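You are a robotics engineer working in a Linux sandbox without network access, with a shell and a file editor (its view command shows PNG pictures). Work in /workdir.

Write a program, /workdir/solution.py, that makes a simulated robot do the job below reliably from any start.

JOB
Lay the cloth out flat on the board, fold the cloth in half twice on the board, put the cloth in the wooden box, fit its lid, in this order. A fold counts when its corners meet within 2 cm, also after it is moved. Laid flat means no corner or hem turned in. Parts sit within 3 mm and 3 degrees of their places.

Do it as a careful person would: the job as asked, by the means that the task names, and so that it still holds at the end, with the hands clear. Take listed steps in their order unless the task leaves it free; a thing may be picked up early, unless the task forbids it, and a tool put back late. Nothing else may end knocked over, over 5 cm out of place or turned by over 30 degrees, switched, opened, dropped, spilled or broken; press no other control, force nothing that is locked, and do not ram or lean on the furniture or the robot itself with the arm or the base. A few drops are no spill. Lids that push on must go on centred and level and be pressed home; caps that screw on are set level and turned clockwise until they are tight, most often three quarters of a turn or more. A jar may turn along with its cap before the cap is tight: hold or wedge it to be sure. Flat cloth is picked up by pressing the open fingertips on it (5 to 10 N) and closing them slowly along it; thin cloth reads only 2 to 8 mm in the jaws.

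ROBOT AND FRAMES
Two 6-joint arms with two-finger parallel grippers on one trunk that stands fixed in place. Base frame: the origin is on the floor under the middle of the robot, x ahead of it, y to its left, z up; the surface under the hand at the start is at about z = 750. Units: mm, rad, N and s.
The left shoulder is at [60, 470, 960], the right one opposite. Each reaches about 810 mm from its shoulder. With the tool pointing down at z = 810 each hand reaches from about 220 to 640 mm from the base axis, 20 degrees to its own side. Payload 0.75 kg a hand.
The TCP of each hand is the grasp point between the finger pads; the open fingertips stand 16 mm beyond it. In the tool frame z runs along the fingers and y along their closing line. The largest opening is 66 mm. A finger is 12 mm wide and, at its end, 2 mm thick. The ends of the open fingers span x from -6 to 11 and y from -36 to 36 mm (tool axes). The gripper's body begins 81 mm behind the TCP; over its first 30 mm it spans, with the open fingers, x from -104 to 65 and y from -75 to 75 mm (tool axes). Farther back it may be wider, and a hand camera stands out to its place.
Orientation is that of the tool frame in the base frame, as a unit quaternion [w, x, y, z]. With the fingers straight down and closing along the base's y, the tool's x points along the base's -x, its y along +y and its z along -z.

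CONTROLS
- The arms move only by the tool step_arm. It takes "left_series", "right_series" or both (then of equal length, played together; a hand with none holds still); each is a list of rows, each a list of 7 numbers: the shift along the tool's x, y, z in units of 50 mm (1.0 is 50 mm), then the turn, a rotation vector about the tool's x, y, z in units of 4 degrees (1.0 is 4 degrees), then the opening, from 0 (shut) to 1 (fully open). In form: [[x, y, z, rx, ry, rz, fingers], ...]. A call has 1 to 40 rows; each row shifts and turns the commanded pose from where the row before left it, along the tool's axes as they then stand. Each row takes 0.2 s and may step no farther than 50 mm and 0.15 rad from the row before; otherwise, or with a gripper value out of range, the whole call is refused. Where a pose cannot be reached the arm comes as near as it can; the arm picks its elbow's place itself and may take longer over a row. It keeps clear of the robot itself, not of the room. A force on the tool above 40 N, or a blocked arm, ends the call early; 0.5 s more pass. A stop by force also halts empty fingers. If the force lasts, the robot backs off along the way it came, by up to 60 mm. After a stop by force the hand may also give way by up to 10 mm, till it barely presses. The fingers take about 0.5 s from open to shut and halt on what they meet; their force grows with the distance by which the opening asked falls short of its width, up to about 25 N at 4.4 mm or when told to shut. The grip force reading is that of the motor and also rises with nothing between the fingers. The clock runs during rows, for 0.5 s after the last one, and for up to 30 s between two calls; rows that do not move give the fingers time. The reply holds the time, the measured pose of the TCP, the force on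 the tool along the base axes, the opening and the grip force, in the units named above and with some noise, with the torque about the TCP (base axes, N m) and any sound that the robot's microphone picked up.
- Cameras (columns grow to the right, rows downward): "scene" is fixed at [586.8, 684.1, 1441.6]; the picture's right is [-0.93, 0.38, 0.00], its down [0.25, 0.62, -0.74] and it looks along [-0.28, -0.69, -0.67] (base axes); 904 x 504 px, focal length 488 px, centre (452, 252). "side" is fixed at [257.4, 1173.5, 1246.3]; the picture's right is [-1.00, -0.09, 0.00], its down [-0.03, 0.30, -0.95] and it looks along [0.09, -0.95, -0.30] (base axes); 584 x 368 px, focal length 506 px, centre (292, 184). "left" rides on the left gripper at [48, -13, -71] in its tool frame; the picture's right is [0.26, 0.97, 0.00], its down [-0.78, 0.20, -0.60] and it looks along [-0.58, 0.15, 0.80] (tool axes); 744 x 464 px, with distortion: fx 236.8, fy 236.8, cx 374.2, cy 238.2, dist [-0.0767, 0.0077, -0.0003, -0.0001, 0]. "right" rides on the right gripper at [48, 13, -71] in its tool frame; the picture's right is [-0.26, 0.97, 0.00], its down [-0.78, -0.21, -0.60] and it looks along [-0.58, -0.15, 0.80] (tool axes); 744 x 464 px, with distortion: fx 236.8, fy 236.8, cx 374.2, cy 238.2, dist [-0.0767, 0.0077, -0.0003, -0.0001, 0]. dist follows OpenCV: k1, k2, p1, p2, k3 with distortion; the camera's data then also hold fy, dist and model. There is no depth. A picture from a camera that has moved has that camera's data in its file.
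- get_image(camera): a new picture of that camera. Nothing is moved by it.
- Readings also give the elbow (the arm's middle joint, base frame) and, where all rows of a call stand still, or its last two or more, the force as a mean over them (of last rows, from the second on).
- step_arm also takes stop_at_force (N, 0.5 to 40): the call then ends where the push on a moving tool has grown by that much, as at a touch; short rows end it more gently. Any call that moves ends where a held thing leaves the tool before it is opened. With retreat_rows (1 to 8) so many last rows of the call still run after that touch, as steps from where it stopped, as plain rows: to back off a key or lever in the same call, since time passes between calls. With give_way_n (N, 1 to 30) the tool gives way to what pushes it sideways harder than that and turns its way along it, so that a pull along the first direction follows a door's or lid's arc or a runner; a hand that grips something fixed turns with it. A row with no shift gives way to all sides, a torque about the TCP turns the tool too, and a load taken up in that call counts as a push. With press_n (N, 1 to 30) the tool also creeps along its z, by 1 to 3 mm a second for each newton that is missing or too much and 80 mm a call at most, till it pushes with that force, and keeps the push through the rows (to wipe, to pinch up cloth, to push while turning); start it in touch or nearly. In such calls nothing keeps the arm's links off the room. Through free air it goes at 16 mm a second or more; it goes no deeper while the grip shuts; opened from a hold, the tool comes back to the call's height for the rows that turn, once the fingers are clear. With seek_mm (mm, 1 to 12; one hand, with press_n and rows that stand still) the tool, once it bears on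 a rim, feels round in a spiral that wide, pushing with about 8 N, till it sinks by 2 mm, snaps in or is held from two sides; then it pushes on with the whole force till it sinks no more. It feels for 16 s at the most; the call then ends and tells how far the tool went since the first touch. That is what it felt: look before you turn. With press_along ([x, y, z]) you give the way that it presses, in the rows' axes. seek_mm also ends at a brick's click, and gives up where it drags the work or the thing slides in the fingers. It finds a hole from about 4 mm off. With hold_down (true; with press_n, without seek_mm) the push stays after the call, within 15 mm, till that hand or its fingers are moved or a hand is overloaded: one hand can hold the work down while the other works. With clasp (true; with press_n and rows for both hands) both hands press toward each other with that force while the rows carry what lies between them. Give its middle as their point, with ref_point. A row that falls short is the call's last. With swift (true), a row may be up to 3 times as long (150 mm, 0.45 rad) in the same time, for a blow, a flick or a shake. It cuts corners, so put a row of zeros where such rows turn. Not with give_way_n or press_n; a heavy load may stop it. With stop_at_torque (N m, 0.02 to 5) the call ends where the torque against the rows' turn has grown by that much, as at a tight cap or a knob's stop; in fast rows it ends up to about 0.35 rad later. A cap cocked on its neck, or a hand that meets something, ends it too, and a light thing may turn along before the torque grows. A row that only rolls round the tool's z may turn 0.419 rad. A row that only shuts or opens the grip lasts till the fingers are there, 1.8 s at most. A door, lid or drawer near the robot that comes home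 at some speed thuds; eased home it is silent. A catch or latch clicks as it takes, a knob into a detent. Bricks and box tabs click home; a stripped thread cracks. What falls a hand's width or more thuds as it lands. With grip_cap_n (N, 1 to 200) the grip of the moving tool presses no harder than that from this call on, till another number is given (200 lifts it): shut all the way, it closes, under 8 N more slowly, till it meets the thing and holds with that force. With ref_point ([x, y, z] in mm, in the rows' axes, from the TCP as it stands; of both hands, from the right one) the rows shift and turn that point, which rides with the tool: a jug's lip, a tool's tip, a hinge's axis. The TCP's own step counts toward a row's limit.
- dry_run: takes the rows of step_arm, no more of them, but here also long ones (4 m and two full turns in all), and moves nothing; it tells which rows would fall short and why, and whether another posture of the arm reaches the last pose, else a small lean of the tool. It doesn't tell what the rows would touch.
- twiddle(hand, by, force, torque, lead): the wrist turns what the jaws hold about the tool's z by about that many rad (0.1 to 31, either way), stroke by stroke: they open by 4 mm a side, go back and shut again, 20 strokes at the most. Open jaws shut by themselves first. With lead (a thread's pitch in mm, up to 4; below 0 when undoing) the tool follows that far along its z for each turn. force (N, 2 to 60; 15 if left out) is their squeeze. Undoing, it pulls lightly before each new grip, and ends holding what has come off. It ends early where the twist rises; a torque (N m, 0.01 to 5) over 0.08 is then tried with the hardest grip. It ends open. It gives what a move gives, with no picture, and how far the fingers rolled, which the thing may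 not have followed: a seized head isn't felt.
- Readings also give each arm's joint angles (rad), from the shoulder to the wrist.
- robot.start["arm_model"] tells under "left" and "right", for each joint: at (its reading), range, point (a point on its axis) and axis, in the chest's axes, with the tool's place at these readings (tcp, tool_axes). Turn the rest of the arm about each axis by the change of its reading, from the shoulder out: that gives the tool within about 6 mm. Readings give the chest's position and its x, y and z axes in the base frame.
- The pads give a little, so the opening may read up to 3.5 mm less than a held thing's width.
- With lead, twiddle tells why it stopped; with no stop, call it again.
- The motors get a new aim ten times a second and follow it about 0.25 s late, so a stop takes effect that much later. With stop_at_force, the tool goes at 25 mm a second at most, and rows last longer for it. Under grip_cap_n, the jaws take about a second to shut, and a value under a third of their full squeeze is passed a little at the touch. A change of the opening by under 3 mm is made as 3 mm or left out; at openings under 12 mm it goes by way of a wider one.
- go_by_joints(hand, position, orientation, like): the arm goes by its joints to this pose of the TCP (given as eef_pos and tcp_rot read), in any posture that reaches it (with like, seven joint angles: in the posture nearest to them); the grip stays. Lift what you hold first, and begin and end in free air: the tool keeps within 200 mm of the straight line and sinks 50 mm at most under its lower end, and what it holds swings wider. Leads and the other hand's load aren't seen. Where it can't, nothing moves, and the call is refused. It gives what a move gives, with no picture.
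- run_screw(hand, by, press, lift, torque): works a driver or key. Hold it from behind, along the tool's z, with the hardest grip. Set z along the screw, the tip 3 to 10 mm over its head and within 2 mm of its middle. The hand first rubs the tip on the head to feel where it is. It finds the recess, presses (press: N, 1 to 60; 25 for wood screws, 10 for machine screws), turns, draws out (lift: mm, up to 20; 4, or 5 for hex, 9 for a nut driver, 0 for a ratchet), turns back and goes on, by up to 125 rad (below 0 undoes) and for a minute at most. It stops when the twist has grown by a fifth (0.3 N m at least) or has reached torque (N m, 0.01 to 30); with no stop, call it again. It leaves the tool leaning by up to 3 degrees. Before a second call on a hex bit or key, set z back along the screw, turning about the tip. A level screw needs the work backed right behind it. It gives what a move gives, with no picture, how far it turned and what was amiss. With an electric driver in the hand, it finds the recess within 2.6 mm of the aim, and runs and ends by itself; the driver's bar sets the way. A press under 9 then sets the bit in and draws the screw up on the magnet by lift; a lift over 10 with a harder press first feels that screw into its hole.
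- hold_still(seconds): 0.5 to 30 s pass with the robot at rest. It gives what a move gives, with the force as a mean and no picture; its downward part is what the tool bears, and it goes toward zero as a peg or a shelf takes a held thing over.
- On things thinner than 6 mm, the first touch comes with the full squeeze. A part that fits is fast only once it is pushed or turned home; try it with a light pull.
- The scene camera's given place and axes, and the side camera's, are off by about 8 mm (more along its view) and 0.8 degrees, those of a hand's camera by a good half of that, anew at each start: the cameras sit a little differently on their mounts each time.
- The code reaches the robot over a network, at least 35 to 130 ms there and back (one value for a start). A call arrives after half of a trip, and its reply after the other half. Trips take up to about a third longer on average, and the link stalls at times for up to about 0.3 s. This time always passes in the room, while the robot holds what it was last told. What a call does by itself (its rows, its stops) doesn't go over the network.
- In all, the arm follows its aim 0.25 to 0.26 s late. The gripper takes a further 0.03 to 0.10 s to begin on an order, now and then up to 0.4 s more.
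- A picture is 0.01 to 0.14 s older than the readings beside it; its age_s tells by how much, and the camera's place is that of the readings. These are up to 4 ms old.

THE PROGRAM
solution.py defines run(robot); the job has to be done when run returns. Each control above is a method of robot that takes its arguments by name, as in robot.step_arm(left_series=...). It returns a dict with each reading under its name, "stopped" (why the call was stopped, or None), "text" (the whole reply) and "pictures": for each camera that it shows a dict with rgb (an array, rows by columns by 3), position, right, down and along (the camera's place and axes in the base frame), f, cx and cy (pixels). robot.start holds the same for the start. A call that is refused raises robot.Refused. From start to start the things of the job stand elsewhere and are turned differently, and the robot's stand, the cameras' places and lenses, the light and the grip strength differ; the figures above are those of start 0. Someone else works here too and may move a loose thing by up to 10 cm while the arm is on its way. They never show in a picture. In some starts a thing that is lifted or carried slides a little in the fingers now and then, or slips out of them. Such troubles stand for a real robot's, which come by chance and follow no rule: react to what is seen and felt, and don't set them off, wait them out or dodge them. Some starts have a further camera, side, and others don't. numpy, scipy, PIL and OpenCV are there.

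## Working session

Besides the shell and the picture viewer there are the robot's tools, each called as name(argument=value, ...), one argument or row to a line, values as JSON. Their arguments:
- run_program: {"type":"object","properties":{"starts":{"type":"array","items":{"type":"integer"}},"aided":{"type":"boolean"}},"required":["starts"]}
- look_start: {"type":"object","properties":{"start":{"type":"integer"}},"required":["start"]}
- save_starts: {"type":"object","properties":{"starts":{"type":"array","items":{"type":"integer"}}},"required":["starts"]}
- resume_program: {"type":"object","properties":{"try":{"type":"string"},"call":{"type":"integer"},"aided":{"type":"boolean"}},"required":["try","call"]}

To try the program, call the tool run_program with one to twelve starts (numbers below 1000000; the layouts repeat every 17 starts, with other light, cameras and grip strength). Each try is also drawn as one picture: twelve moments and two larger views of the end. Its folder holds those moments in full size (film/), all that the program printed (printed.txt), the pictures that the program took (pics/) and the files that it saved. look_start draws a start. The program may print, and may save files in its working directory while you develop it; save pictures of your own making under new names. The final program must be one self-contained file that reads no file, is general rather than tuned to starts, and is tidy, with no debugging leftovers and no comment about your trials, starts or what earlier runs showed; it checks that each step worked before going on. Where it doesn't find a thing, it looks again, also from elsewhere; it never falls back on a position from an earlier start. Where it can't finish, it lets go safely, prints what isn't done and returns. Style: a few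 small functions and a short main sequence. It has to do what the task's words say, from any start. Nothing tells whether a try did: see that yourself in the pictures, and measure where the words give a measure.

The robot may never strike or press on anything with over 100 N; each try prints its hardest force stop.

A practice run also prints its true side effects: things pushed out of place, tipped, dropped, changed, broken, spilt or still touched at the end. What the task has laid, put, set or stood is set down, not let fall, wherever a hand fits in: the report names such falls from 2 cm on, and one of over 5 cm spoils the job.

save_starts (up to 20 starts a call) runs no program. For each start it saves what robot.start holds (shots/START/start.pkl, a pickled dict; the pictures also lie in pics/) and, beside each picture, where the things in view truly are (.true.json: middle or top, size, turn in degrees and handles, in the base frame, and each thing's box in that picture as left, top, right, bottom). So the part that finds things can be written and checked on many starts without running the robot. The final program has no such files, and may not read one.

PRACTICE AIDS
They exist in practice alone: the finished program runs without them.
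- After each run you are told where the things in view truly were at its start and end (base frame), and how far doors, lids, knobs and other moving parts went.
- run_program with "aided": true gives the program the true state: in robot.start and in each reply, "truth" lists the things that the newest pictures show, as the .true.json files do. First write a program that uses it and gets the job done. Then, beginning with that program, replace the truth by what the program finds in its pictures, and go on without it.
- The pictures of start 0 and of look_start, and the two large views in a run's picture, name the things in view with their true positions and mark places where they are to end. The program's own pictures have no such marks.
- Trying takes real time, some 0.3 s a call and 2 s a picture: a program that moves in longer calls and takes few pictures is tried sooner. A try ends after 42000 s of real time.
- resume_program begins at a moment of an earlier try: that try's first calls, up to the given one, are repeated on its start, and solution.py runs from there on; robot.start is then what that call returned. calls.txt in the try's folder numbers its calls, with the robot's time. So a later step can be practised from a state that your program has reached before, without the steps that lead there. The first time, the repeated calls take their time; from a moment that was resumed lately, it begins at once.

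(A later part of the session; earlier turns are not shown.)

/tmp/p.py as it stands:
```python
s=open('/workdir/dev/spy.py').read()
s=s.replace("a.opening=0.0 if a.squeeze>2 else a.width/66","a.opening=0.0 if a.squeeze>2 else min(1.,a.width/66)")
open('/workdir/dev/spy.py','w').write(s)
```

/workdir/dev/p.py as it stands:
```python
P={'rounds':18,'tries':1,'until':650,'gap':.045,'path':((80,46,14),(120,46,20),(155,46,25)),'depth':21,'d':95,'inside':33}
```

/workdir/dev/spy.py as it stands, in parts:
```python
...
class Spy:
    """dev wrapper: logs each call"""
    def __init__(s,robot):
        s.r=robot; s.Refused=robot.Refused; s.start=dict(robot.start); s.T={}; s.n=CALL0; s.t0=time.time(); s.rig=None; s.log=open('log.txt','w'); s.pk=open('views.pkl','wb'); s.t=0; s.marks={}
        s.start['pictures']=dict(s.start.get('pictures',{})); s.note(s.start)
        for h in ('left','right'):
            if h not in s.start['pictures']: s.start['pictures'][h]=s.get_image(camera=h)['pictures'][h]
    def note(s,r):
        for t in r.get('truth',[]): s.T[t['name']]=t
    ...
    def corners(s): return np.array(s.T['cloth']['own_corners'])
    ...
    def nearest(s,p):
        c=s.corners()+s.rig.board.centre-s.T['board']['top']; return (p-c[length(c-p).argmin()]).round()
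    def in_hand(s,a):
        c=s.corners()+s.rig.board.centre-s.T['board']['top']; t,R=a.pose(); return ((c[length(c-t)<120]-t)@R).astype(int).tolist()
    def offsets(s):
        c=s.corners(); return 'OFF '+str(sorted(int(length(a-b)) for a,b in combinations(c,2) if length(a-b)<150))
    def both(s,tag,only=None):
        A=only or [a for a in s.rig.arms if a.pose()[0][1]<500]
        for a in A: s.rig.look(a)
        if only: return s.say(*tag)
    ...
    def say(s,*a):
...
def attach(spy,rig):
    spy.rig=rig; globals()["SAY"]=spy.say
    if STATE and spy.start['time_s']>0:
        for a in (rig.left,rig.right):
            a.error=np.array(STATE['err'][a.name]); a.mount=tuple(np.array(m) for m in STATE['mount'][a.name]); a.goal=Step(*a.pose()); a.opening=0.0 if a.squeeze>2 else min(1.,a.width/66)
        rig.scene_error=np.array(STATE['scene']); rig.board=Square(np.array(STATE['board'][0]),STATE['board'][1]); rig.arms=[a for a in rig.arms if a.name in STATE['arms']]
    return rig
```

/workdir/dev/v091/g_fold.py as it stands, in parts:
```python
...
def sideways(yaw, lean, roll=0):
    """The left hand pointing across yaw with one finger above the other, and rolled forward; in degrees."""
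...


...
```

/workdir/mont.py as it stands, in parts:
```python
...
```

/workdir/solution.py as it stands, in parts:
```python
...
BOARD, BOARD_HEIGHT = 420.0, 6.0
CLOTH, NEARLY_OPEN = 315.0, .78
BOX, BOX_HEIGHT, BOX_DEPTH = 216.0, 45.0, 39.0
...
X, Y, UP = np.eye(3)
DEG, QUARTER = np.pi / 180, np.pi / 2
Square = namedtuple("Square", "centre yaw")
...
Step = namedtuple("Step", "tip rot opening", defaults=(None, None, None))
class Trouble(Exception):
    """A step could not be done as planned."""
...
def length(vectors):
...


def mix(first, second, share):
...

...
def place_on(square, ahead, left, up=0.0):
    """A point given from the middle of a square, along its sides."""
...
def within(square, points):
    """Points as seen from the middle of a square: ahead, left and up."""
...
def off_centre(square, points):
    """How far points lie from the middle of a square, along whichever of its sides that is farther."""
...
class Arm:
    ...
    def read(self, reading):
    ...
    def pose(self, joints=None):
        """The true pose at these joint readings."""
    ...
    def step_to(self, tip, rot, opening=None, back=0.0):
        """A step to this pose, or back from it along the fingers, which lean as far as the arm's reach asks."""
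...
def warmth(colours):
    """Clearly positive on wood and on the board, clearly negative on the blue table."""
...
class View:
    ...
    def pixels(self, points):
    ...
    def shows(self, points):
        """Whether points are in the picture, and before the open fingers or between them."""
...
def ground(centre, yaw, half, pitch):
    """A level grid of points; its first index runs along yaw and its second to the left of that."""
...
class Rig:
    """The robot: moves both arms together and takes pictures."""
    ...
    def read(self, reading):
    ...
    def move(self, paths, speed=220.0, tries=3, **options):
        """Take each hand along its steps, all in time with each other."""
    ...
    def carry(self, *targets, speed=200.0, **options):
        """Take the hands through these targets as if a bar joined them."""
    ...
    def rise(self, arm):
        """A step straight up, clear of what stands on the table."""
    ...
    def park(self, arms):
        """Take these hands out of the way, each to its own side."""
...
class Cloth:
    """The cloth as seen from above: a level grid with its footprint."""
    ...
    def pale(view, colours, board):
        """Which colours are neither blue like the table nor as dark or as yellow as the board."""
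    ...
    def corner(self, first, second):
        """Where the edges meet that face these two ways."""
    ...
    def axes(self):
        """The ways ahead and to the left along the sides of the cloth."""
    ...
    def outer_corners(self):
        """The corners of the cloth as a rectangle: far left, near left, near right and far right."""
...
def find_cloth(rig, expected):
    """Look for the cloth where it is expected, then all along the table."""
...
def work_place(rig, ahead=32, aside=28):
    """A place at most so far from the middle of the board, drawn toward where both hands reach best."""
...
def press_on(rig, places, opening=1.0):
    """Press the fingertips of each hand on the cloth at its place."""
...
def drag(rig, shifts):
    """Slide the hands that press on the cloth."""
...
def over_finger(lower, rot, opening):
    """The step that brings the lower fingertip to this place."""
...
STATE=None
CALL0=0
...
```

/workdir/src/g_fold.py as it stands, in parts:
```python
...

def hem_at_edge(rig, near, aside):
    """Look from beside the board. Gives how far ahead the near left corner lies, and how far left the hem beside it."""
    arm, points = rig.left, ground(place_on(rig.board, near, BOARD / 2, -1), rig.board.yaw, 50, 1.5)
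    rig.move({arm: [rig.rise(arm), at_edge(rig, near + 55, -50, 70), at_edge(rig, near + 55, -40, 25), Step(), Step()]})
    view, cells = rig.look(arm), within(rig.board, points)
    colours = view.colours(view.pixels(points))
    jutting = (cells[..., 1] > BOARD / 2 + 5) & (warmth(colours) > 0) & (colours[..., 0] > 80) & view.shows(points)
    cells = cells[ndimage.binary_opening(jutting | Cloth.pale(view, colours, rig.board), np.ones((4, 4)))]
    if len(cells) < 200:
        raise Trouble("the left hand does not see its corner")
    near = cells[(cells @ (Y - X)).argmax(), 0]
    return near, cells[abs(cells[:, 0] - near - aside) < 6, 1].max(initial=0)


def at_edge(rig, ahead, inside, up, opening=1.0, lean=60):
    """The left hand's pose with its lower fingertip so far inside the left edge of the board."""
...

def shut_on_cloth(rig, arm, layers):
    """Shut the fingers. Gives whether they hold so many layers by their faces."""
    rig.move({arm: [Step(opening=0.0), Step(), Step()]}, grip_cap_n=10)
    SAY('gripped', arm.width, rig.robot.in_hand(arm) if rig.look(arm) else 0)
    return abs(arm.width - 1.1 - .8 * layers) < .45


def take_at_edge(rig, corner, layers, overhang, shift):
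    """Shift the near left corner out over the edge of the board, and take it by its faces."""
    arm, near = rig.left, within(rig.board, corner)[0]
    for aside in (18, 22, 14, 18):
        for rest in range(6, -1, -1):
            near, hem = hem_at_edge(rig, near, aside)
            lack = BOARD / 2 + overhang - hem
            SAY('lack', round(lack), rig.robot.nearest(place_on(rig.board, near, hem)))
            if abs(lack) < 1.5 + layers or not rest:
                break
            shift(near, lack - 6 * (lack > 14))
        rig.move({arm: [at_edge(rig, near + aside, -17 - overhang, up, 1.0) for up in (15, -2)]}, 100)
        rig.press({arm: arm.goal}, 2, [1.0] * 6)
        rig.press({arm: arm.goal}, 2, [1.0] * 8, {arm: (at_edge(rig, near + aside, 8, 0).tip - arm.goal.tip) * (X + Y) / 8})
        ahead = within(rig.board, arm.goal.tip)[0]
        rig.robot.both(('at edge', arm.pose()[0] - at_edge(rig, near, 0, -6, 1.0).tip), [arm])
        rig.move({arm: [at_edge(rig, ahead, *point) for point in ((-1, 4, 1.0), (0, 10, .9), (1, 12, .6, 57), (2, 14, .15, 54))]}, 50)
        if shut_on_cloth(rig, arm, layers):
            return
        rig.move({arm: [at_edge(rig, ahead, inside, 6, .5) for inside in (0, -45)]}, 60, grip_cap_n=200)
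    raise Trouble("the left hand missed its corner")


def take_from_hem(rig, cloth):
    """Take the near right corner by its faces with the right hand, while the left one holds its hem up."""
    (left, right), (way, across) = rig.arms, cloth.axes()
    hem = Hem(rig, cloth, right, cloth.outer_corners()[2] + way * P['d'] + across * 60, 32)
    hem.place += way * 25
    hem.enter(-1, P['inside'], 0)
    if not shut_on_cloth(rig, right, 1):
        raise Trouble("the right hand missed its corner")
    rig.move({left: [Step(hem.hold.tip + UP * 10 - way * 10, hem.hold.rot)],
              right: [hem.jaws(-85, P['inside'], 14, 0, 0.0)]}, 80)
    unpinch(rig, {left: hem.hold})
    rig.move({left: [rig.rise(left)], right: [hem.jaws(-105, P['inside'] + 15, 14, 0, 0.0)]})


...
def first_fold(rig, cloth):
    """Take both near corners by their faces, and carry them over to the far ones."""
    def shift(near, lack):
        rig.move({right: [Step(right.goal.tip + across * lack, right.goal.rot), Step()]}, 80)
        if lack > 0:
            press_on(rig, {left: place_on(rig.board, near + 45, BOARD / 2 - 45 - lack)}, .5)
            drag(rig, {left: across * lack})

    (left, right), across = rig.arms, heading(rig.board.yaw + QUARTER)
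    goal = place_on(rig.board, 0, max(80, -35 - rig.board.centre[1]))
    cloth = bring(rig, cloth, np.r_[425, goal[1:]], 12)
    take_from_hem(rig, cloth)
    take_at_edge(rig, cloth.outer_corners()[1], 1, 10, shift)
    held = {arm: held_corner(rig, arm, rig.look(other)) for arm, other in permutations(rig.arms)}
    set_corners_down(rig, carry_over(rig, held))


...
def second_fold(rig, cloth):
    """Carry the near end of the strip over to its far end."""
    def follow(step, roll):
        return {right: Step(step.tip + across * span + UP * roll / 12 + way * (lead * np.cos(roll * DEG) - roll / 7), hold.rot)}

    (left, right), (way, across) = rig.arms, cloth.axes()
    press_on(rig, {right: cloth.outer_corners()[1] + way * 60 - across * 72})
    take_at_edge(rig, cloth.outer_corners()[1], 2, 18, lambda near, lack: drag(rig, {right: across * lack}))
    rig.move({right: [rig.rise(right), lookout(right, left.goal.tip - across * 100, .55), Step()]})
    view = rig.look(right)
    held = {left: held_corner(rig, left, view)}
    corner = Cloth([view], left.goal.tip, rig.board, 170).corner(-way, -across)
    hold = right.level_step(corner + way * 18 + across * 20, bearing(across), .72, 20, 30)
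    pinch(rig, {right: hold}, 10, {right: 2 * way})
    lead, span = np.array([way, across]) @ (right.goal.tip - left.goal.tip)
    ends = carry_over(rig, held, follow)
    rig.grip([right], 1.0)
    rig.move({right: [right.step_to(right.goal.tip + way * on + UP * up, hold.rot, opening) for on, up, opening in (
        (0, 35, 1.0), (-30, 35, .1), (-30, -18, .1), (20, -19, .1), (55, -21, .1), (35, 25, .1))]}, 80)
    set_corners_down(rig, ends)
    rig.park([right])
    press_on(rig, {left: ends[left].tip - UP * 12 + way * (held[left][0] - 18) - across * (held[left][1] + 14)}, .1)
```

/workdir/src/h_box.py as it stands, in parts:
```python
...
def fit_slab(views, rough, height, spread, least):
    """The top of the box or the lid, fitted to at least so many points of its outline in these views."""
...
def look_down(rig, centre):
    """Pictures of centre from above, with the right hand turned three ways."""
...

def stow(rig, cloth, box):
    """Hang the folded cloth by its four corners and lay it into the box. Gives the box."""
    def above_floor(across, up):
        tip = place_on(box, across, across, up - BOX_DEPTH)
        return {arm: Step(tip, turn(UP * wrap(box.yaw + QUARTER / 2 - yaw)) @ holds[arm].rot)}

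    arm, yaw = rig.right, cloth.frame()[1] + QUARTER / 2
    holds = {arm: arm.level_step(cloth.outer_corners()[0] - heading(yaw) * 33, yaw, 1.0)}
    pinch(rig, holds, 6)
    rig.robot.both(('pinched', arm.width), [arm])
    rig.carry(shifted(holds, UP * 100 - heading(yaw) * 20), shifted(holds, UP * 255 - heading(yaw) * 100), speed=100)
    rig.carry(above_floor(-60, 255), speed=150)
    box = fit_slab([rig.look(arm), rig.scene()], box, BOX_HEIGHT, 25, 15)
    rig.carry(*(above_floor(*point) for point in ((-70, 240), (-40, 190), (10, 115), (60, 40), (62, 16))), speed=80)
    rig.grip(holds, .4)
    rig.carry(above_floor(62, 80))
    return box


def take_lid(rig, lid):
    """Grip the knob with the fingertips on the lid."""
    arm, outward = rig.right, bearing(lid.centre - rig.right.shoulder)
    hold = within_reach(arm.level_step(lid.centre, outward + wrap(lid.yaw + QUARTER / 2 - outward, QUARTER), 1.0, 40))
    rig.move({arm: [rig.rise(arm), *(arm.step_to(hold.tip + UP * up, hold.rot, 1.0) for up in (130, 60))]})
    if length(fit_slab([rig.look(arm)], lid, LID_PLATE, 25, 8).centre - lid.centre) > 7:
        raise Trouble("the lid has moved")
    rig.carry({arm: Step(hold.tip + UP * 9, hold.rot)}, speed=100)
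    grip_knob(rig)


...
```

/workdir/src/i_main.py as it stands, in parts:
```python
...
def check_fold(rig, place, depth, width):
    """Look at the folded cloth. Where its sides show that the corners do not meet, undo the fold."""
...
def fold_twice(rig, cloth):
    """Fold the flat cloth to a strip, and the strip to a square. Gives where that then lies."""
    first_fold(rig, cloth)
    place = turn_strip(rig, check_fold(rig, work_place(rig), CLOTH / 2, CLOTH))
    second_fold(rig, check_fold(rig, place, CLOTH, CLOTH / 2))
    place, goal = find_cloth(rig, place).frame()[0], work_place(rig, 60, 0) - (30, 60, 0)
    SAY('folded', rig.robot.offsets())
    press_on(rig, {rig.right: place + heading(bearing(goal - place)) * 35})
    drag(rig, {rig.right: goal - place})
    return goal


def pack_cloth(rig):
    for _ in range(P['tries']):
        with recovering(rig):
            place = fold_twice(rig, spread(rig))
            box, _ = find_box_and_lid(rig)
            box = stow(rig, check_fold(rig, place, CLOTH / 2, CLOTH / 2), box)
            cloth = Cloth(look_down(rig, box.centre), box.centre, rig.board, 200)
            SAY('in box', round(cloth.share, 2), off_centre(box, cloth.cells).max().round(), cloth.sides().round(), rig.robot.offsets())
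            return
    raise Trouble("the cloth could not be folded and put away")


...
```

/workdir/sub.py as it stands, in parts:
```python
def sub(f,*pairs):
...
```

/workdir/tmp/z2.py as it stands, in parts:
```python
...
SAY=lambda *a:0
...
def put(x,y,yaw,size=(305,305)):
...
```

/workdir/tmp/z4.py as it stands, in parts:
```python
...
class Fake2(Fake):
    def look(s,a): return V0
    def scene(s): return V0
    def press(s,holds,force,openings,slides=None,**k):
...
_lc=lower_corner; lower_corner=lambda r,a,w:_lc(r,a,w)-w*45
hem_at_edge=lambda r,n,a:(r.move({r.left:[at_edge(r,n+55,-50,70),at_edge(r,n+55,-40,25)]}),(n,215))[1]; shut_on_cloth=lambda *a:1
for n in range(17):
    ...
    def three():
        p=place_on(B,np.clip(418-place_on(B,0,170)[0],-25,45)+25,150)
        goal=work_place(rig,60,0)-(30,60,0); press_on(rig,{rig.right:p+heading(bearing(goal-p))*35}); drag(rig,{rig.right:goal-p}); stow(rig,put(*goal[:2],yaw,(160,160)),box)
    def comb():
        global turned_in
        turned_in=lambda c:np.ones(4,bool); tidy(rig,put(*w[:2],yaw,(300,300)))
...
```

```bash
cd /workdir && mkdir -p dev/v098 && cp src/*.py dev/v098/ && python - <<'E'
from sub import sub
sub('src/g_fold.py',('def hem_at_edge','def take_from_hem'),'''def shut_on_cloth(rig, arm, layers):
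    """Shut the fingers. Gives whether they hold so many layers by their faces."""
    rig.move({arm: [Step(opening=0.0), Step(), Step()]}, grip_cap_n=10)
    SAY('gripped', arm.width, arm.squeeze, rig.robot.in_hand(arm) if rig.look(arm) else 0)
    return abs(arm.width - 1.1 - .8 * layers) < .45


class Edge:
    """The left edge of the board, where the left hand gets under a far (end 1) or near (end -1) corner."""

    def __init__(self, rig, corner, end):
        self.rig, self.arm, self.end, self.ahead = rig, rig.left, end, within(rig.board, corner)[0]

    def jaws(self, aside, inside, up, opening=1.0, lean=60):
        """The pose with the lower fingertip so far aside from the corner and inside the edge."""
        lower = place_on(self.rig.board, self.ahead - self.end * aside, BOARD / 2 - inside, up)
        return over_finger(lower, sideways(self.arm, self.rig.board.yaw, lean, 90 + 90 * self.end), opening)

    def overhang(self, aside):
        """Look from beside the board. Notes where the corner is, and gives how far the hem beside it juts out."""
        rig, arm, board = self.rig, self.arm, self.rig.board
        rig.move({arm: [rig.rise(arm), self.jaws(55, -50, 90), self.jaws(55, -40, 36 + 11 * self.end), Step(), Step()]})
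        view, points = rig.look(arm), ground(place_on(board, self.ahead, BOARD / 2, -1), board.yaw, 60, 1.5)
        colours, cells = view.colours(view.pixels(points)), within(board, points) - Y * BOARD / 2
        jutting = (cells[..., 1] > 5) & (warmth(colours) > 0) & (colours[..., 0] > 80) & view.shows(points)
        cells = cells[ndimage.binary_opening(jutting | Cloth.pale(view, colours, board), np.ones((4, 4)))]
        if len(cells) < 200:
            raise Trouble("the left hand does not see its corner")
        self.ahead = cells[(cells @ (Y + X * self.end)).argmax(), 0]
        return cells[abs(cells[:, 0] - self.ahead + self.end * aside) < 6, 1].max(initial=-60)

    def take(self, layers, middle, overhang, shift):
        """Have the corner shifted out over the edge, and take it by its faces about so far (middle) from its tip."""
        rig, arm, jaws = self.rig, self.arm, self.jaws
        for aside in middle + np.array([0, 4, -4, 0]):
            for rest in range(6, -1, -1):
                lack = overhang - self.overhang(aside)
                SAY('lack', round(lack), rig.robot.nearest(place_on(rig.board, self.ahead, BOARD / 2 + overhang - lack)))
                if abs(lack) < min(1.5 + layers, 3.5) or not rest:
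                    break
                shift(lack - 6 * (lack > 14))
            rig.move({arm: [jaws(aside, -17 - overhang, up) for up in (15, -2)]}, 100)
            rig.press({arm: arm.goal}, 2, [1.0] * 6)
            rig.press({arm: arm.goal}, 2, [1.0] * 8, {arm: (jaws(aside, 8, 0).tip - arm.goal.tip) * (X + Y) / 8})
            aside = (self.ahead - within(rig.board, arm.goal.tip)[0]) * self.end
            rig.robot.both(('at edge', arm.pose()[0] - jaws(0, 0, -6).tip), [arm])
            rig.move({arm: [jaws(aside, *point) for point in (
                (-1, 4, 1.0), (0, 10, .9), (1, 12, .6, 57), (2, 14, .15, 54))]}, 50)
            if shut_on_cloth(rig, arm, layers):
                return
            rig.move({arm: [jaws(aside, inside, 6, .5) for inside in (0, -45)]}, 60, grip_cap_n=200)
        raise Trouble("the left hand missed its corner")


''',
'def shift(near, lack):','def shift(lack):','near + 45, BOARD','edge.ahead + 45, BOARD',
'    take_at_edge(rig, cloth.outer_corners()[1], 1, 10, shift)\n','    edge = Edge(rig, cloth.outer_corners()[1], -1)\n    edge.take(1, 18, 10, shift)\n',
'take_at_edge(rig, cloth.outer_corners()[1], 2, 18, lambda near, lack:','Edge(rig, cloth.outer_corners()[1], -1).take(2, 18, 18, lambda lack:')
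sub('src/h_box.py',('def stow','def take_lid'),'''def pick_up(rig, cloth):
    """Take all layers of the folded cloth at the board's edge, and hand them to the right hand by their corners."""
    (left, right), (way, across), corner = rig.arms, cloth.axes(), cloth.outer_corners()[0]
    press_on(rig, {right: corner - way * 80 - across * 80})
    Edge(rig, corner, 1).take(4, 40, 20, lambda lack: drag(rig, {right: across * lack}))
    rig.park([right])
    start = left.goal.tip
    rig.carry(*({left: Step(start - (way + across) * back + UP * up, sideways(left, rig.board.yaw, lean, roll))}
                for back, up, lean, roll in ((5, 50, 45, 160), (20, 120, 35, 140), (60, 235, 35, 120))), speed=100)
    rig.carry({left: Step(np.array([400, 20, start[2] + 235]), sideways(left, 0, 35, 90))}, speed=120)
    tip, rot = left.pose()
    for inside in (0, 8, -6):
        jaws = [Step(tip + rot @ (aside, 0, inside), rot[:, ::-1] * -1, 1.0) for aside in (110, 70, 19)]
        rig.move({right: jaws[:2]})
        rig.robot.both('before')
        rig.move({right: jaws[2:]}, 60)
        rig.robot.both('in')
        if shut_on_cloth(rig, right, 4):
            rig.move({left: [Step(opening=.4), Step(), Step(tip - rot[:, 2] * 70, rot)]}, 80, grip_cap_n=200)
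            return rig.park([left])
        rig.move({right: [Step(opening=1.0), jaws[1]]}, 80, grip_cap_n=200)
    raise Trouble("the right hand missed the corners")


def stow(rig, box):
    """Trail the folded cloth that hangs in the right hand into the box. Gives the box."""
    def held(across, up, share=0.0):
        rot = sideways(arm, box.yaw - mix(45, 0, share) * DEG, mix(40, 32, share), mix(90, 180, share))
        return {arm: Step(place_on(box, across, -across, up - BOX_DEPTH), rot)}

    arm = rig.right
    rig.carry(held(-60, 245), speed=150)
    box = fit_slab([rig.look(arm), rig.scene()], box, BOX_HEIGHT, 25, 15)
    rig.carry(*(held(*point) for point in ((-72, 215), (-45, 170), (5, 105, .3), (42, 45, .8), (50, 14, 1))), speed=80)
    rig.robot.both('down')
    rig.move({arm: [Step(opening=.25), Step(), Step(), arm.step_to(*arm.goal[:2], back=70)]}, 60, grip_cap_n=200)
    return box


''')
sub('src/i_main.py',('    place, goal = find_cloth(rig, place).frame','def pack_cloth'),'''    return place + X * 30


''',"""            box = stow(rig, check_fold(rig, place, CLOTH / 2, CLOTH / 2), box)
""","""            pick_up(rig, check_fold(rig, place, CLOTH / 2, CLOTH / 2))
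            box = stow(rig, box)
""")
E
cat > mk.py <<'E'
#!/usr/bin/env python3
"""mk.py exp.py [try/call ...]: src/*.py + spy + exp -> solution.py (states of the calibration taken from those tries)"""
import sys,glob,pickle,py_compile,os,re
os.chdir('/workdir')
def views(d):
    f=open(f'/workdir/runs/{d}/views.pkl','rb')
    while True:
        try: yield pickle.load(f)
        except EOFError: return
if __name__=='__main__':
    S=[]
    for a in sys.argv[2:]:
        d,c=a.split('/'); v=next(views(d)); T=[float(m[2]) for m in re.finditer(r'^(\d+) .* t=([\d.]+)',open(f'runs/{d}/log.txt').read(),re.M) if int(m[1])<=int(c)]
        S.append((v['T']['board']['top'],T[-1] if T else 0,int(c),v['state']))
    open('solution.py','w').write(''.join(open(f).read() for f in sorted(glob.glob('src/*.py')))+f'\nSTATES={S!r}\n'+open('dev/spy.py').read()+''.join(open(f).read() for f in sys.argv[1].split('+')))
    py_compile.compile('solution.py',doraise=True); os.system('date')
E
python - <<'E'
from sub import sub
sub('dev/spy.py',"s.n=CALL0; ","s.n=0; ","s.note(s.start)\n","s.note(s.start); s.st=None\n        if STATES and s.start['time_s']>0: _,_,s.n,s.st=min(STATES,key=lambda x:abs(x[1]-s.start['time_s'])+('board' in s.T and 9*length(np.subtract(x[0],s.T['board']['top']))))\n",
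"    if STATE and spy.start['time_s']>0:","    STATE=spy.st\n    if STATE:")
E
cat > dev/e40.py <<'E'
def run(robot):
    spy=Spy(robot); rig=attach(spy,Rig(spy))
    try:
        box=Square(np.array(spy.T['wooden box']['centre'])+rig.board.centre-spy.T['board']['top']+UP*22,rig.board.yaw)
        pick_up(rig,check_fold(rig,place_on(rig.board,30,130),CLOTH/2,CLOTH/2))
        box=stow(rig,box)
        cloth=Cloth(look_down(rig,box.centre),box.centre,rig.board,200)
        SAY('in box',round(cloth.share,2),off_centre(box,cloth.cells).max().round(),rig.robot.offsets())
    except Exception: import traceback; spy.say(traceback.format_exc()[-400:])
    print(' '*3000)
E
cat > tmp/z5.py <<'E'
s=open('/workdir/tmp/z4.py').read()
s=s.replace("hem_at_edge=lambda r,n,a:(r.move({r.left:[at_edge(r,n+55,-50,70),at_edge(r,n+55,-40,25)]}),(n,215))[1];","Edge.overhang=lambda e,a:(e.rig.move({e.arm:[e.jaws(55,-50,90),e.jaws(55,-40,36+11*e.end)]}),12+5*e.end)[1];")
i=s.index("        goal=work_place(rig,60,0)"); j=s.index("    def comb")
s=s[:i]+"        pick_up(rig,put(*p[:2],yaw,(160,160))); stow(rig,box)\n"+s[j:]
open('/workdir/tmp/z4.py','w').write(s)
E
python tmp/z5.py; python tmp/z4.py 2>&1 | grep -vE "^(DO|lack|lower|bit|flat|lid)" | sed -E 's/UNREACHED press [a-z]+ \[[^]]*\]//g' | grep -E "UNREACHED|three|Error|line" | cut -c1-200 | sort | uniq -c | head -20
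```

```text
      1     three a hand does not reach the place that it needs ['pick_up:', 'press_on:'] 
```

```bash
cd /workdir && ./mk.py dev/p.py+dev/e40.py 098_start9/361 097_start2/373 098_start6/334
```

```text
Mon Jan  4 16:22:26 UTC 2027
```

resume_program(
  try="098_start9",
  call=361,
  aided=true,
)

```text
start 9: the program ran to its end; ended at 715 s after 1 calls; force stops 0; side effects: none; picture: runs/099_start9/film.png
truly, at the start (base frame, mm): cloth middle [389.0, 301.0, 766.0], its own corners [[349.0, 350.0, 752.0], [296.0, 307.0, 751.0], [491.0, 280.0, 749.0], [386.0, 388.0, 749.0]], 29% lying open; board top [394.0, -67.0, 754.0], turned -89.0 degrees; cloth box top [312.0, -419.0, 754.0], turned -89.0 degrees; wooden lid middle [577.0, -407.0, 770.0], turned 165.0 degrees; wooden box middle [312.0, -419.0, 770.0], turned -89.0 degrees
truly, at the end (base frame, mm): cloth middle [435.0, 71.0, 760.0], its own corners [[517.0, 142.0, 758.0], [501.0, 152.0, 757.0], [519.0, 128.0, 763.0], [507.0, 142.0, 766.0]], 26% lying open; board top [394.0, -67.0, 754.0], turned -89.0 degrees; cloth box top [312.0, -419.0, 754.0], turned -89.0 degrees; wooden lid middle [577.0, -407.0, 770.0], turned 165.0 degrees
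```

resume_program(
  try="097_start2",
  call=373,
  aided=true,
)

```text
start 2: the program ran to its end; ended at 703 s after 1 calls; force stops 0; side effects: none; picture: runs/100_start2/film.png
truly, at the start (base frame, mm): cloth middle [427.0, 351.0, 755.0], its own corners [[405.0, 417.0, 734.0], [342.0, 364.0, 741.0], [535.0, 308.0, 734.0], [442.0, 409.0, 734.0]], 22% lying open; board top [421.0, -32.0, 739.0], turned -91.0 degrees; cloth box top [324.0, -381.0, 739.0], turned -91.0 degrees; wooden lid middle [600.0, -383.0, 755.0], turned -117.0 degrees; wooden box middle [324.0, -381.0, 755.0], turned -91.0 degrees
truly, at the end (base frame, mm): cloth middle [464.0, 107.0, 745.0], its own corners [[537.0, 179.0, 740.0], [550.0, 168.0, 754.0], [540.0, 177.0, 742.0], [542.0, 173.0, 741.0]], 26% lying open; board top [421.0, -32.0, 739.0], turned -91.0 degrees; cloth box top [324.0, -381.0, 739.0], turned -91.0 degrees; wooden lid middle [600.0, -383.0, 755.0], turned -117.0 degrees
```

```bash
cd /workdir; ls -ld --time-style=full-iso runs/099* runs/100*; ./pt 099 | cut -c1-250; ./pt 100 | cut -c1-250
```

```text
drwxr-xr-x 4 agent agent 4096 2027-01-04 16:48:52.399245502 +0000 runs/099_start9
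drwxr-xr-x 4 agent agent 4096 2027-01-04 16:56:23.719264538 +0000 runs/100_start2
#362 Traceback most recent call last:
 File "solution.py",line 1508,in run
 box=Squarenp.spy.T['wooden box']['centre']+rig.board.centre-spy.T['board']['top']+UP*22,rig.board.yaw
 ~~~~~^^^^^^^^^^^^^^
KeyError: 'wooden box'
 [[517,142,758],[501,152,757],[519,128,763],[507,142,766]] open=0.26 top=777.0
l362 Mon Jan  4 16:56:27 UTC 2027
#374 Traceback most recent call last:
 File "solution.py",line 1508,in run
 box=Squarenp.spy.T['wooden box']['centre']+rig.board.centre-spy.T['board']['top']+UP*22,rig.board.yaw
 ~~~~~^^^^^^^^^^^^^^
KeyError: 'wooden box'
 [[537,179,740],[550,168,754],[540,177,742],[542,173,741]] open=0.26 top=764.0
l374 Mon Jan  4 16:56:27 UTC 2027
```

```bash
cd /workdir && sed -i "s/box=Square(np.array.*/box=Square(place_on(rig.board,-91,-350,39),rig.board.yaw); box=fit_slab(look_down(rig,box.centre),box,BOX_HEIGHT,25,70)/" dev/e40.py && ./mk.py dev/p.py+dev/e40.py 098_start9/361 097_start2/373 098_start6/334
```

```text
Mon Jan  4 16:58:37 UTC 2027
```

resume_program(
  try="098_start9",
  call=361,
  aided=true,
)

```text
start 9: the program ran to its end; ended at 815 s after 68 calls; force stops 0; side effects: paste cloth is still touched; picture: runs/101_start9/film.png
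truly, at the start (base frame, mm): cloth middle [389.0, 301.0, 766.0], its own corners [[349.0, 350.0, 752.0], [296.0, 307.0, 751.0], [491.0, 280.0, 749.0], [386.0, 388.0, 749.0]], 29% lying open; board top [394.0, -67.0, 754.0], turned -89.0 degrees; cloth box top [312.0, -419.0, 754.0], turned -89.0 degrees; wooden lid middle [577.0, -407.0, 770.0], turned 165.0 degrees; wooden box middle [312.0, -419.0, 770.0], turned -89.0 degrees
truly, at the end (base frame, mm): cloth middle [405.0, 1.0, 918.0], its own corners [[402.0, 9.0, 1026.0], [400.0, 26.0, 1018.0], [401.0, -2.0, 1025.0], [399.0, 21.0, 1020.0]], 12% lying open; board top [394.0, -67.0, 754.0], turned -89.0 degrees; wooden lid middle [577.0, -407.0, 770.0], turned 165.0 degrees; benzoin jar middle [779.0, 11.0, 803.0], turned -71.0 degrees; juniper jar middle [769.0, 95.0, 795.0], turned -100.0 degrees; laurel jar middle [767.0, -88.0, 786.0], turned -89.0 degrees
```

```bash
cd /workdir && ./pt | cut -c1-250
```

```text
#369 fit [-0. -0. -0.7 0. ] 247 [ 310.6 -417.4 790.8] 1.2 [[517,142,758],[501,152,757],[519,128,763],[507,142,766]] open=0.26 top=777.0
#373 check 157.5 157.5 [-1. 1. -9. 3] 0.25 OFF [12,14,15,18,18,30] [[517,142,758],[501,152,757],[519,128,763],[507,142,766]] open=0.26 top=777.0
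#378 lack 14 [-3. 7. -4] [[518,144,758],[502,154,757],[520,130,763],[507,143,767]] open=0.26 top=779.0
#381 lack 10 [-2. 6. -4] [[522,150,758],[506,160,757],[524,135,763],[512,149,767]] open=0.26 top=779.0
#384 lack 0 [-6. 7. -3] [[525,158,757],[509,167,756],[527,143,763],[515,156,766]] open=0.26 top=779.0
#388 at edge [-27.7 3.1 1.9] [[525,156,763],[509,166,770],[527,142,769],[514,154,776]] open=0.26 top=782.0
#392 gripped 4.4 12.3 [[20,0,-12],[6,2,-18],[28,-3,0],[10,2,-15]] [[513,152,779],[499,155,785],[522,144,769],[503,152,783]] open=0.25 top=785.0
#400 before [4.2,[ 402,20,1004],65.5,[ 401,-38,1044]] [[402,9,1026],[400,26,1019],[401,-2,1024],[399,21,1020]] open=0.12 top=1026.0
#404 in [4.2,[ 402,20,1004],65.5,[ 400,3,1014]] [[402,9,1026],[400,26,1019],[401,-2,1024],[399,21,1020]] open=0.12 top=1026.0
#406 gripped 1.9 11.0 [[12,3,-1],[16,1,16],[5,1,-9],[14,0,11]] [[403,9,1026],[401,26,1019],[401,-1,1025],[400,21,1020]] open=0.12 top=1026.0
#411 before [4.2,[ 402,20,1004],65.6,[ 403,-42,1039]] [[402,9,1026],[400,26,1019],[401,-2,1025],[399,21,1020]] open=0.12 top=1026.0
#415 in [4.2,[ 402,20,1004],65.6,[ 401,-0,1007]] [[402,9,1026],[400,26,1019],[401,-2,1025],[399,21,1020]] open=0.12 top=1026.0
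#417 gripped 1.9 11.4 [[19,2,-2],[22,0,16],[11,1,-9],[21,0,11]] [[402,9,1026],[400,26,1018],[401,-1,1024],[400,21,1020]] open=0.12 top=1026.0
#422 before [4.2,[ 402,21,1004],65.8,[ 401,-35,1046]] [[402,9,1026],[400,26,1018],[401,-2,1025],[399,21,1020]] open=0.12 top=1026.0
#426 in [4.2,[ 402,21,1004],65.8,[ 401,6,1019]] [[402,9,1026],[400,26,1018],[401,-2,1025],[399,21,1020]] open=0.12 top=1026.0
#428 gripped 0.5 0.1 [[5,1,0],[8,0,18],[-1,0,-8],[7,-1,12]] [[402,9,1026],[400,26,1018],[401,-2,1025],[399,21,1020]] open=0.12 top=1026.0
#429 Traceback most recent call last:
 File "solution.py",line 1509,in run
 pick_uprig,check_foldrig,place_onrig.board,30,130,CLOTH/2,CLOTH/2
 ~~~~~~~^^^^^^^^^^^^^^^^^^^^^^^^^^^^^^^^^^^^^^^^^^^^^^^^^^^^^^^^^^^^^^^^
 File "solution.py",line 1308,in pick_up
 raise Trouble"the right hand missed the corners"
<run_path>.Trouble: the right hand missed the corners
 [[402,9,1026],[400,26,1018],[401,-2,1025],[399,21,1020]] open=0.12 top=1026.0
l362 r365 r367 r369 l372 r373 l378 l381 l384 l388 l392 l398 r399 s400 l402 r403 s404 r406 l409 r410 s411 l413 r414 s415 r417 l420 r421 s422 l424 r425 s426 r428 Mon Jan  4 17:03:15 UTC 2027
```

```bash
cd /workdir && python tmp/v8.py 101_start9 384,388,392,399,400,403 122 0 622 380 .85 3
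```

```text
(no output)
```

View /workdir/tmp/a.png

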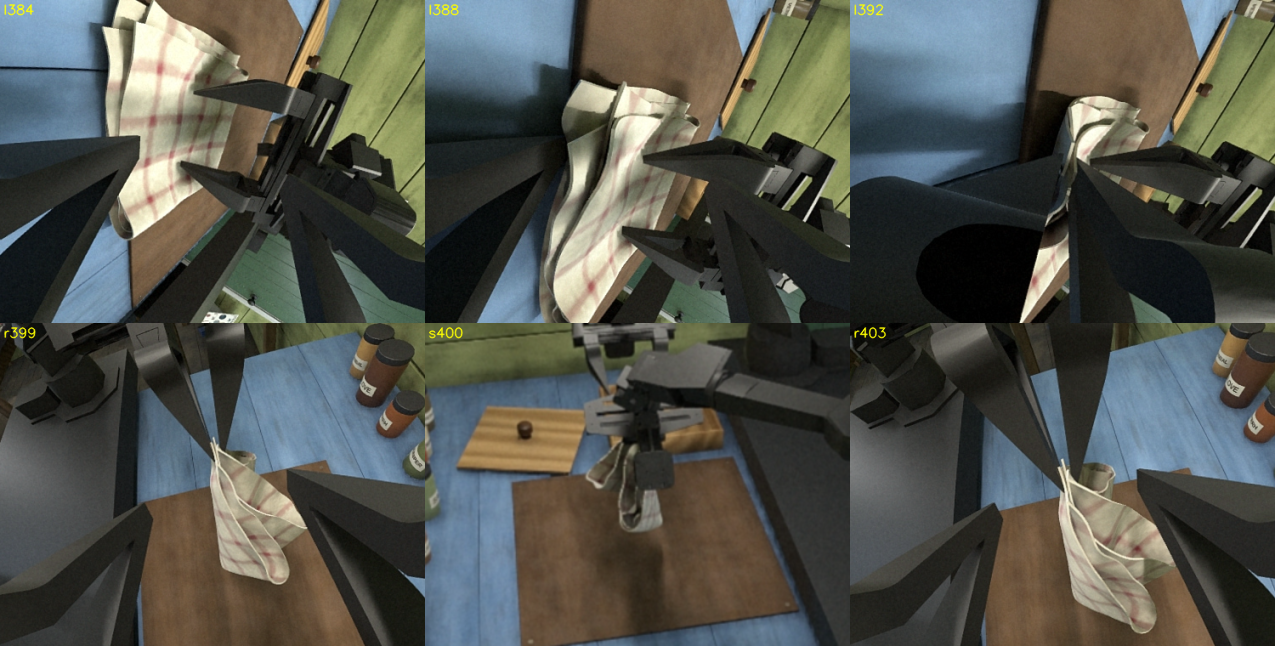

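```bash
cd /workdir && python - <<'E'
from sub import sub
sub('src/h_box.py','take(4, 40, 20,','take(4, 34, 18,','for inside in (0, 8, -6):','for inside in (16, 23, 30):','for aside in (110, 70, 19)]','for aside in (110, 60, -6)]')
E
./mk.py dev/p.py+dev/e40.py 098_start9/361 097_start2/373 098_start6/334
```

```text
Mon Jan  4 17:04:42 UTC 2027
```

resume_program(
  try="098_start9",
  call=361,
  aided=true,
)

```text
start 9: the program ran to its end; ended at 836 s after 71 calls; force stops 0; side effects: none; picture: runs/102_start9/film.png
truly, at the start (base frame, mm): cloth middle [389.0, 301.0, 766.0], its own corners [[349.0, 350.0, 752.0], [296.0, 307.0, 751.0], [491.0, 280.0, 749.0], [386.0, 388.0, 749.0]], 29% lying open; board top [394.0, -67.0, 754.0], turned -89.0 degrees; cloth box top [312.0, -419.0, 754.0], turned -89.0 degrees; wooden lid middle [577.0, -407.0, 770.0], turned 165.0 degrees; wooden box middle [312.0, -419.0, 770.0], turned -89.0 degrees
truly, at the end (base frame, mm): cloth middle [316.0, -451.0, 762.0], its own corners [[404.0, -520.0, 761.0], [410.0, -497.0, 759.0], [391.0, -516.0, 768.0], [404.0, -496.0, 764.0]], 25% lying open; board top [394.0, -67.0, 754.0], turned -89.0 degrees; cloth box top [314.0, -425.0, 754.0], turned -89.0 degrees; wooden lid middle [577.0, -407.0, 770.0], turned 165.0 degrees; wooden box middle [314.0, -425.0, 770.0], turned -89.0 degrees
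```

resume_program(
  try="097_start2",
  call=373,
  aided=true,
)

```text
start 2: the program ran to its end; ended at 872 s after 121 calls; force stops 0; side effects: hut door leaf is still touched; paste cloth is still touched; picture: runs/103_start2/film.png
truly, at the start (base frame, mm): cloth middle [427.0, 351.0, 755.0], its own corners [[405.0, 417.0, 734.0], [342.0, 364.0, 741.0], [535.0, 308.0, 734.0], [442.0, 409.0, 734.0]], 22% lying open; board top [421.0, -32.0, 739.0], turned -91.0 degrees; cloth box top [324.0, -381.0, 739.0], turned -91.0 degrees; wooden lid middle [600.0, -383.0, 755.0], turned -117.0 degrees; wooden box middle [324.0, -381.0, 755.0], turned -91.0 degrees
truly, at the end (base frame, mm): cloth middle [264.0, -318.0, 921.0], its own corners [[261.0, -326.0, 1002.0], [266.0, -310.0, 1028.0], [272.0, -314.0, 1030.0], [273.0, -314.0, 1025.0]], 8% lying open; board top [421.0, -32.0, 739.0], turned -91.0 degrees; cloth box top [324.0, -381.0, 739.0], turned -91.0 degrees; wooden lid middle [600.0, -383.0, 755.0], turned -117.0 degrees; wooden box middle [324.0, -381.0, 755.0], turned -91.0 degrees
```

```bash
cd /workdir && (./pt 102; ./pt 103) | sed 's/ open=.*//' | cut -c1-200
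```

```text
#369 fit [-0. -0. -0.7 0. ] 246 [ 311. -417.6 790.8] 1.2 [[517,142,758],[501,152,757],[519,128,763],[507,142,766]]
#373 check 157.5 157.5 [-1. 1. -7. 3] 0.25 OFF [12,14,15,18,18,30] [[517,142,758],[501,152,757],[519,128,763],[507,142,766]]
#378 lack 15 [-2. 5. -4] [[517,143,758],[501,153,757],[519,129,764],[507,142,767]]
#381 lack 8 [-4. 6. -4] [[522,150,758],[506,160,757],[524,136,764],[512,149,767]]
#384 lack 0 [-6. 7. -4] [[524,156,758],[508,166,757],[526,142,763],[513,155,766]]
#388 at edge [-26.1 1.3 1. ] [[524,156,758],[508,166,760],[526,141,764],[513,155,767]]
#392 gripped 4.2 11.7 [[22,-1,-13],[8,2,-21],[29,1,0],[13,2,-17]] [[516,153,779],[502,157,787],[524,141,774],[507,153,785]]
#400 before [4.2,[ 400,20,1005],65.5,[ 397,-39,1024]] [[403,6,1029],[399,27,1024],[399,-3,1021],[398,19,1024]]
#404 in [4.2,[ 400,20,1005],65.5,[398,16,987]] [[403,6,1029],[399,27,1024],[399,-3,1021],[398,19,1024]]
#406 gripped 6.6 20.8 [[29,4,-30],[36,0,-10],[18,1,-33],[33,0,-17]] [[402,6,1029],[398,27,1023],[399,-3,1021],[397,19,1024]]
#411 before [4.2,[ 400,20,1005],66.0,[ 399,-42,1019]] [[403,6,1029],[399,27,1024],[399,-3,1021],[398,19,1024]]
#415 in [4.2,[ 400,20,1005],66.0,[399,12,982]] [[403,6,1029],[399,27,1024],[399,-3,1021],[398,19,1024]]
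#417 gripped 4.2 10.1 [[36,4,-30],[44,0,-10],[24,1,-33],[39,0,-17]] [[402,6,1029],[398,27,1024],[399,-3,1021],[397,19,1024]]
#422 fit [-0.1 -0.5 -1.8 0. ] 91 [ 308.7 -430.5 787.2] 1.3 [[260,-366,1039],[268,-346,1028],[245,-366,1033],[256,-345,1029]]
#425 down [4.2,[ 363,-478,767]] [[394,-498,791],[403,-483,777],[385,-491,797],[400,-477,786]]
#432 in box 0.23 99.0 OFF [7,15,23,24,24,28] [[404,-520,761],[410,-497,759],[391,-516,768],[404,-496,764]]
l362 r365 r367 r369 l372 r373 l378 l381 l384 l388 l392 l398 r399 s400 l402 r403 s404 r406 l409 r410 s411 l413 r414 s415 r417 r421 s422 r424 s425 r428 r430 r432 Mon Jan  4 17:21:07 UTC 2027
#381 fit [ 0.1 -0. 0.4 0. ] 242 [ 327.1 -380.4 774.7] -1.0 [[537,179,740],[550,168,754],[540,177,742],[542,173,741]]
#385 check 157.5 157.5 [ 3. 5. -7. 3] 0.25 OFF [4,4,7,16,18,22] [[537,179,740],[550,168,754],[540,177,742],[542,173,741]]
#390 lack 21 [-6. -2. -2] [[539,182,740],[552,170,754],[542,180,742],[544,175,741]]
#394 lack 6 [-8. -5. 3] [[544,193,736],[555,183,755],[547,192,741],[549,187,741]]
#400 lack 6 [-11. -6. 3] [[544,194,736],[555,184,754],[548,192,740],[549,187,741]]
#406 lack 3 [-13. -3. 3] [[544,194,736],[555,184,754],[548,192,740],[550,188,741]]
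#410 at edge [-29.1 2.6 0. ] [[539,188,734],[556,182,759],[549,191,748],[548,188,746]]
#414 gripped 3.4 12.8 [[38,-27,-5],[50,5,-11],[45,0,-15],[42,-2,-12]] [[542,194,738],[554,179,768],[549,186,765],[546,185,762]]
#417 lack 0 [-10. -0. 2] [[543,194,737],[556,184,753],[552,191,742],[548,189,740]]
#421 at edge [-34.6 2.5 0.6] [[537,193,734],[556,184,752],[550,191,741],[546,190,740]]
#425 gripped 3.4 11.9 [[42,-28,-7],[55,3,-12],[50,-5,-15],[45,-7,-12]] [[543,194,739],[555,179,767],[550,187,762],[545,186,759]]
#428 lack 3 [-11. -3. 2] [[544,194,737],[556,185,753],[552,191,741],[547,190,740]]
#432 at edge [-23. 2.7 0.8] [[540,188,734],[556,182,758],[552,189,748],[547,189,747]]
#436 gripped 3.4 11.2 [[31,-29,-7],[39,3,-14],[36,0,-15],[31,-1,-13]] [[543,194,738],[551,180,768],[548,183,767],[543,183,764]]
#439 lack 5 [-13. -5. 3] [[544,194,736],[555,185,752],[551,190,742],[547,190,740]]
#445 lack 4 [-14. -4. 3] [[544,194,736],[555,185,752],[552,190,742],[547,190,740]]
#451 lack 4 [-14. -4. 3] [[544,194,736],[556,185,752],[552,190,742],[547,190,740]]
#457 lack 4 [-13. -5. 3] [[544,194,736],[556,185,752],[552,190,742],[547,190,740]]
#463 lack 4 [-11. -5. 3] [[544,194,736],[556,185,752],[552,190,742],[548,190,740]]
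#469 lack 3 [-11. -4. 3] [[544,195,736],[555,186,752],[552,191,742],[547,190,740]]
#473 at edge [-28.8 2.6 0.3] [[532,190,734],[552,187,755],[547,193,746],[543,192,744]]
#477 gripped 4.2 11.8 [[27,-10,6],[42,6,-16],[38,2,-20],[33,-1,-17]] [[533,174,744],[548,182,772],[544,188,771],[539,188,766]]
#485 before [4.2,[398,21,987],66.1,[ 396,-38,1007]] [[412,-5,999],[391,-2,1026],[398,0,1030],[401,2,1025]]
#489 in [4.2,[398,21,987],66.1,[397,15,969]] [[412,-5,999],[391,-2,1026],[398,0,1030],[401,2,1025]]
#491 gripped 4.2 12.5 [[5,4,-33],[32,-4,-45],[36,-1,-45],[33,1,-40]] [[401,-9,998],[393,-3,1027],[396,-1,1030],[399,1,1025]]
#494 d-60,245,speed=150
 ~~~~~~~~~^^^^^^^^^^^^^^^^^^^^^^^^^^^
 File "solution.py",line 433,in carry
 self.movepaths,speed,**options
 ~~~~~~~~~^^^^^^^^^^^^^^^^^^^^^^^^^
 File "solution.py",line 413,in move
 raise Troublestopped
<run_path>.Trouble: stopped in row 18 right hand: the arm was blocked upper arm on something outside; the commanded pose is now the measured one
 [[261,-326,1002],[266,-310,1028],[272,-314,1030],[273,-314,1025]]
l374 r377 r379 r381 l384 r385 l390 l394 l400 l406 l410 l414 l417 l421 l425 l428 l432 l436 l439 l445 l451 l457 l463 l469 l473 l477 l483 r484 s485 l487 r488 s489 r491 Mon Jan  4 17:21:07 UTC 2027
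```

```bash
cd /workdir; grep -E "lack|gripped|at edge" runs/098_start11/printed.txt | sed -E 's/ real=[0-9]+//; s/array//g; s/ +/ /g; s/ open=.*//' | cut -c1-170; python - <<'E'
exec(open('/workdir/dev/off.py').read())
for d in ('103_start2','102_start9','098_start9','098_start6'):
    print(d,[ (n,round(min(v['q'][n][1] for v in mk.views(d)),2)) for n in ('left','right')])
E
```

```text
#116 t=254.6 gripped 1.9 [[30, 8, -17]] [[592, 141, 760], [561, -164, 758], [312, -118, 795], [277, 139, 755]]
#122 t=267.0 lack -5 [1. 3. 1.] [[591, 138, 760], [553, -167, 758], [264, -107, 785], [277, 153, 753]]
#125 t=270.6 lack -5 [2. 3. 1.] [[591, 138, 760], [553, -167, 758], [263, -111, 784], [277, 153, 753]]
#128 t=274.3 lack -3 [1. 2. 1.] [[591, 138, 760], [553, -167, 758], [263, -115, 785], [277, 153, 753]]
#131 t=278.0 lack -4 [1. 3. 1.] [[591, 138, 760], [553, -167, 758], [263, -115, 788], [277, 153, 753]]
#134 t=281.6 lack -5 [0. 2. 1.] [[591, 138, 760], [553, -167, 758], [263, -124, 784], [277, 154, 753]]
#137 t=285.3 lack -6 [1. 3. 2.] [[591, 138, 760], [553, -167, 758], [262, -128, 783], [277, 155, 752]]
#140 t=289.0 lack -9 [1. 3. 4.] [[591, 138, 760], [553, -167, 758], [261, -135, 784], [277, 158, 750]]
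#144 t=294.9 at edge [23. -0.8 -0.7] [[589, 139, 759], [553, -167, 758], [261, -135, 784], [277, 142, 749]]
#148 t=299.5 gripped 0.0 [[28, 30, -2]] [[589, 139, 759], [553, -167, 758], [261, -135, 784], [274, 156, 749]]
#151 t=304.1 lack -8 [2. 3. 5.] [[589, 139, 759], [553, -167, 758], [261, -135, 784], [274, 156, 749]]
#154 t=307.9 lack -8 [2. 3. 5.] [[588, 138, 759], [554, -167, 759], [261, -143, 781], [274, 156, 749]]
#157 t=311.8 lack -2 [3. 3. 4.] [[584, 137, 759], [557, -168, 759], [260, -150, 780], [269, 151, 750]]
#161 t=317.7 at edge [24. -1.8 -0. ] [[578, 141, 759], [558, -167, 758], [261, -151, 779], [265, 147, 756]]
#165 t=322.4 gripped 0.0 [[34, 24, 2]] [[578, 141, 759], [558, -167, 758], [260, -149, 781], [263, 150, 751]]
#168 t=327.2 lack 0 [2. 2. 3.] [[578, 141, 759], [558, -167, 758], [260, -149, 781], [263, 150, 751]]
#172 t=333.3 at edge [17.3 -1.1 -0.3] [[576, 143, 759], [559, -165, 758], [261, -151, 778], [260, 142, 753]]
#176 t=337.8 gripped 0.0 [[24, 26, 1]] [[576, 143, 759], [559, -165, 758], [260, -149, 781], [261, 151, 750]]
#179 t=342.7 lack -2 [1. 3. 4.] [[576, 143, 759], [559, -165, 758], [260, -149, 781], [261, 151, 750]]
#183 t=348.6 at edge [22.1 -1.5 0.3] [[572, 146, 758], [560, -163, 758], [261, -151, 778], [259, 147, 752]]
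#187 t=353.1 gripped 0.0 [[28, 25, 2]] [[572, 146, 758], [560, -163, 758], [260, -149, 782], [257, 151, 750]]
103_start2 [('left', np.float64(0.05)), ('right', np.float64(-0.26))]
102_start9 [('left', np.float64(-0.17)), ('right', np.float64(-0.95))]
098_start9 [('left', np.float64(-0.17)), ('right', np.float64(-0.62))]
098_start6 [('left', np.float64(-0.17)), ('right', np.float64(-0.34))]
```

```bash
cd /workdir && ls runs/094_start2; grep -n -A3 "take_at_edge" runs/094_start2/log.txt | grep -E "^[0-9]+.     (l|cloth)" | sed -E 's/^[0-9]+. +//; s/ e=.* w=/ w=/; s/ +/ /g' | cut -c1-120 | sed -n 1,40p
```

```text
calls.txt
film
film.png
log.txt
pics
printed.txt
solution.py
views.pkl
```

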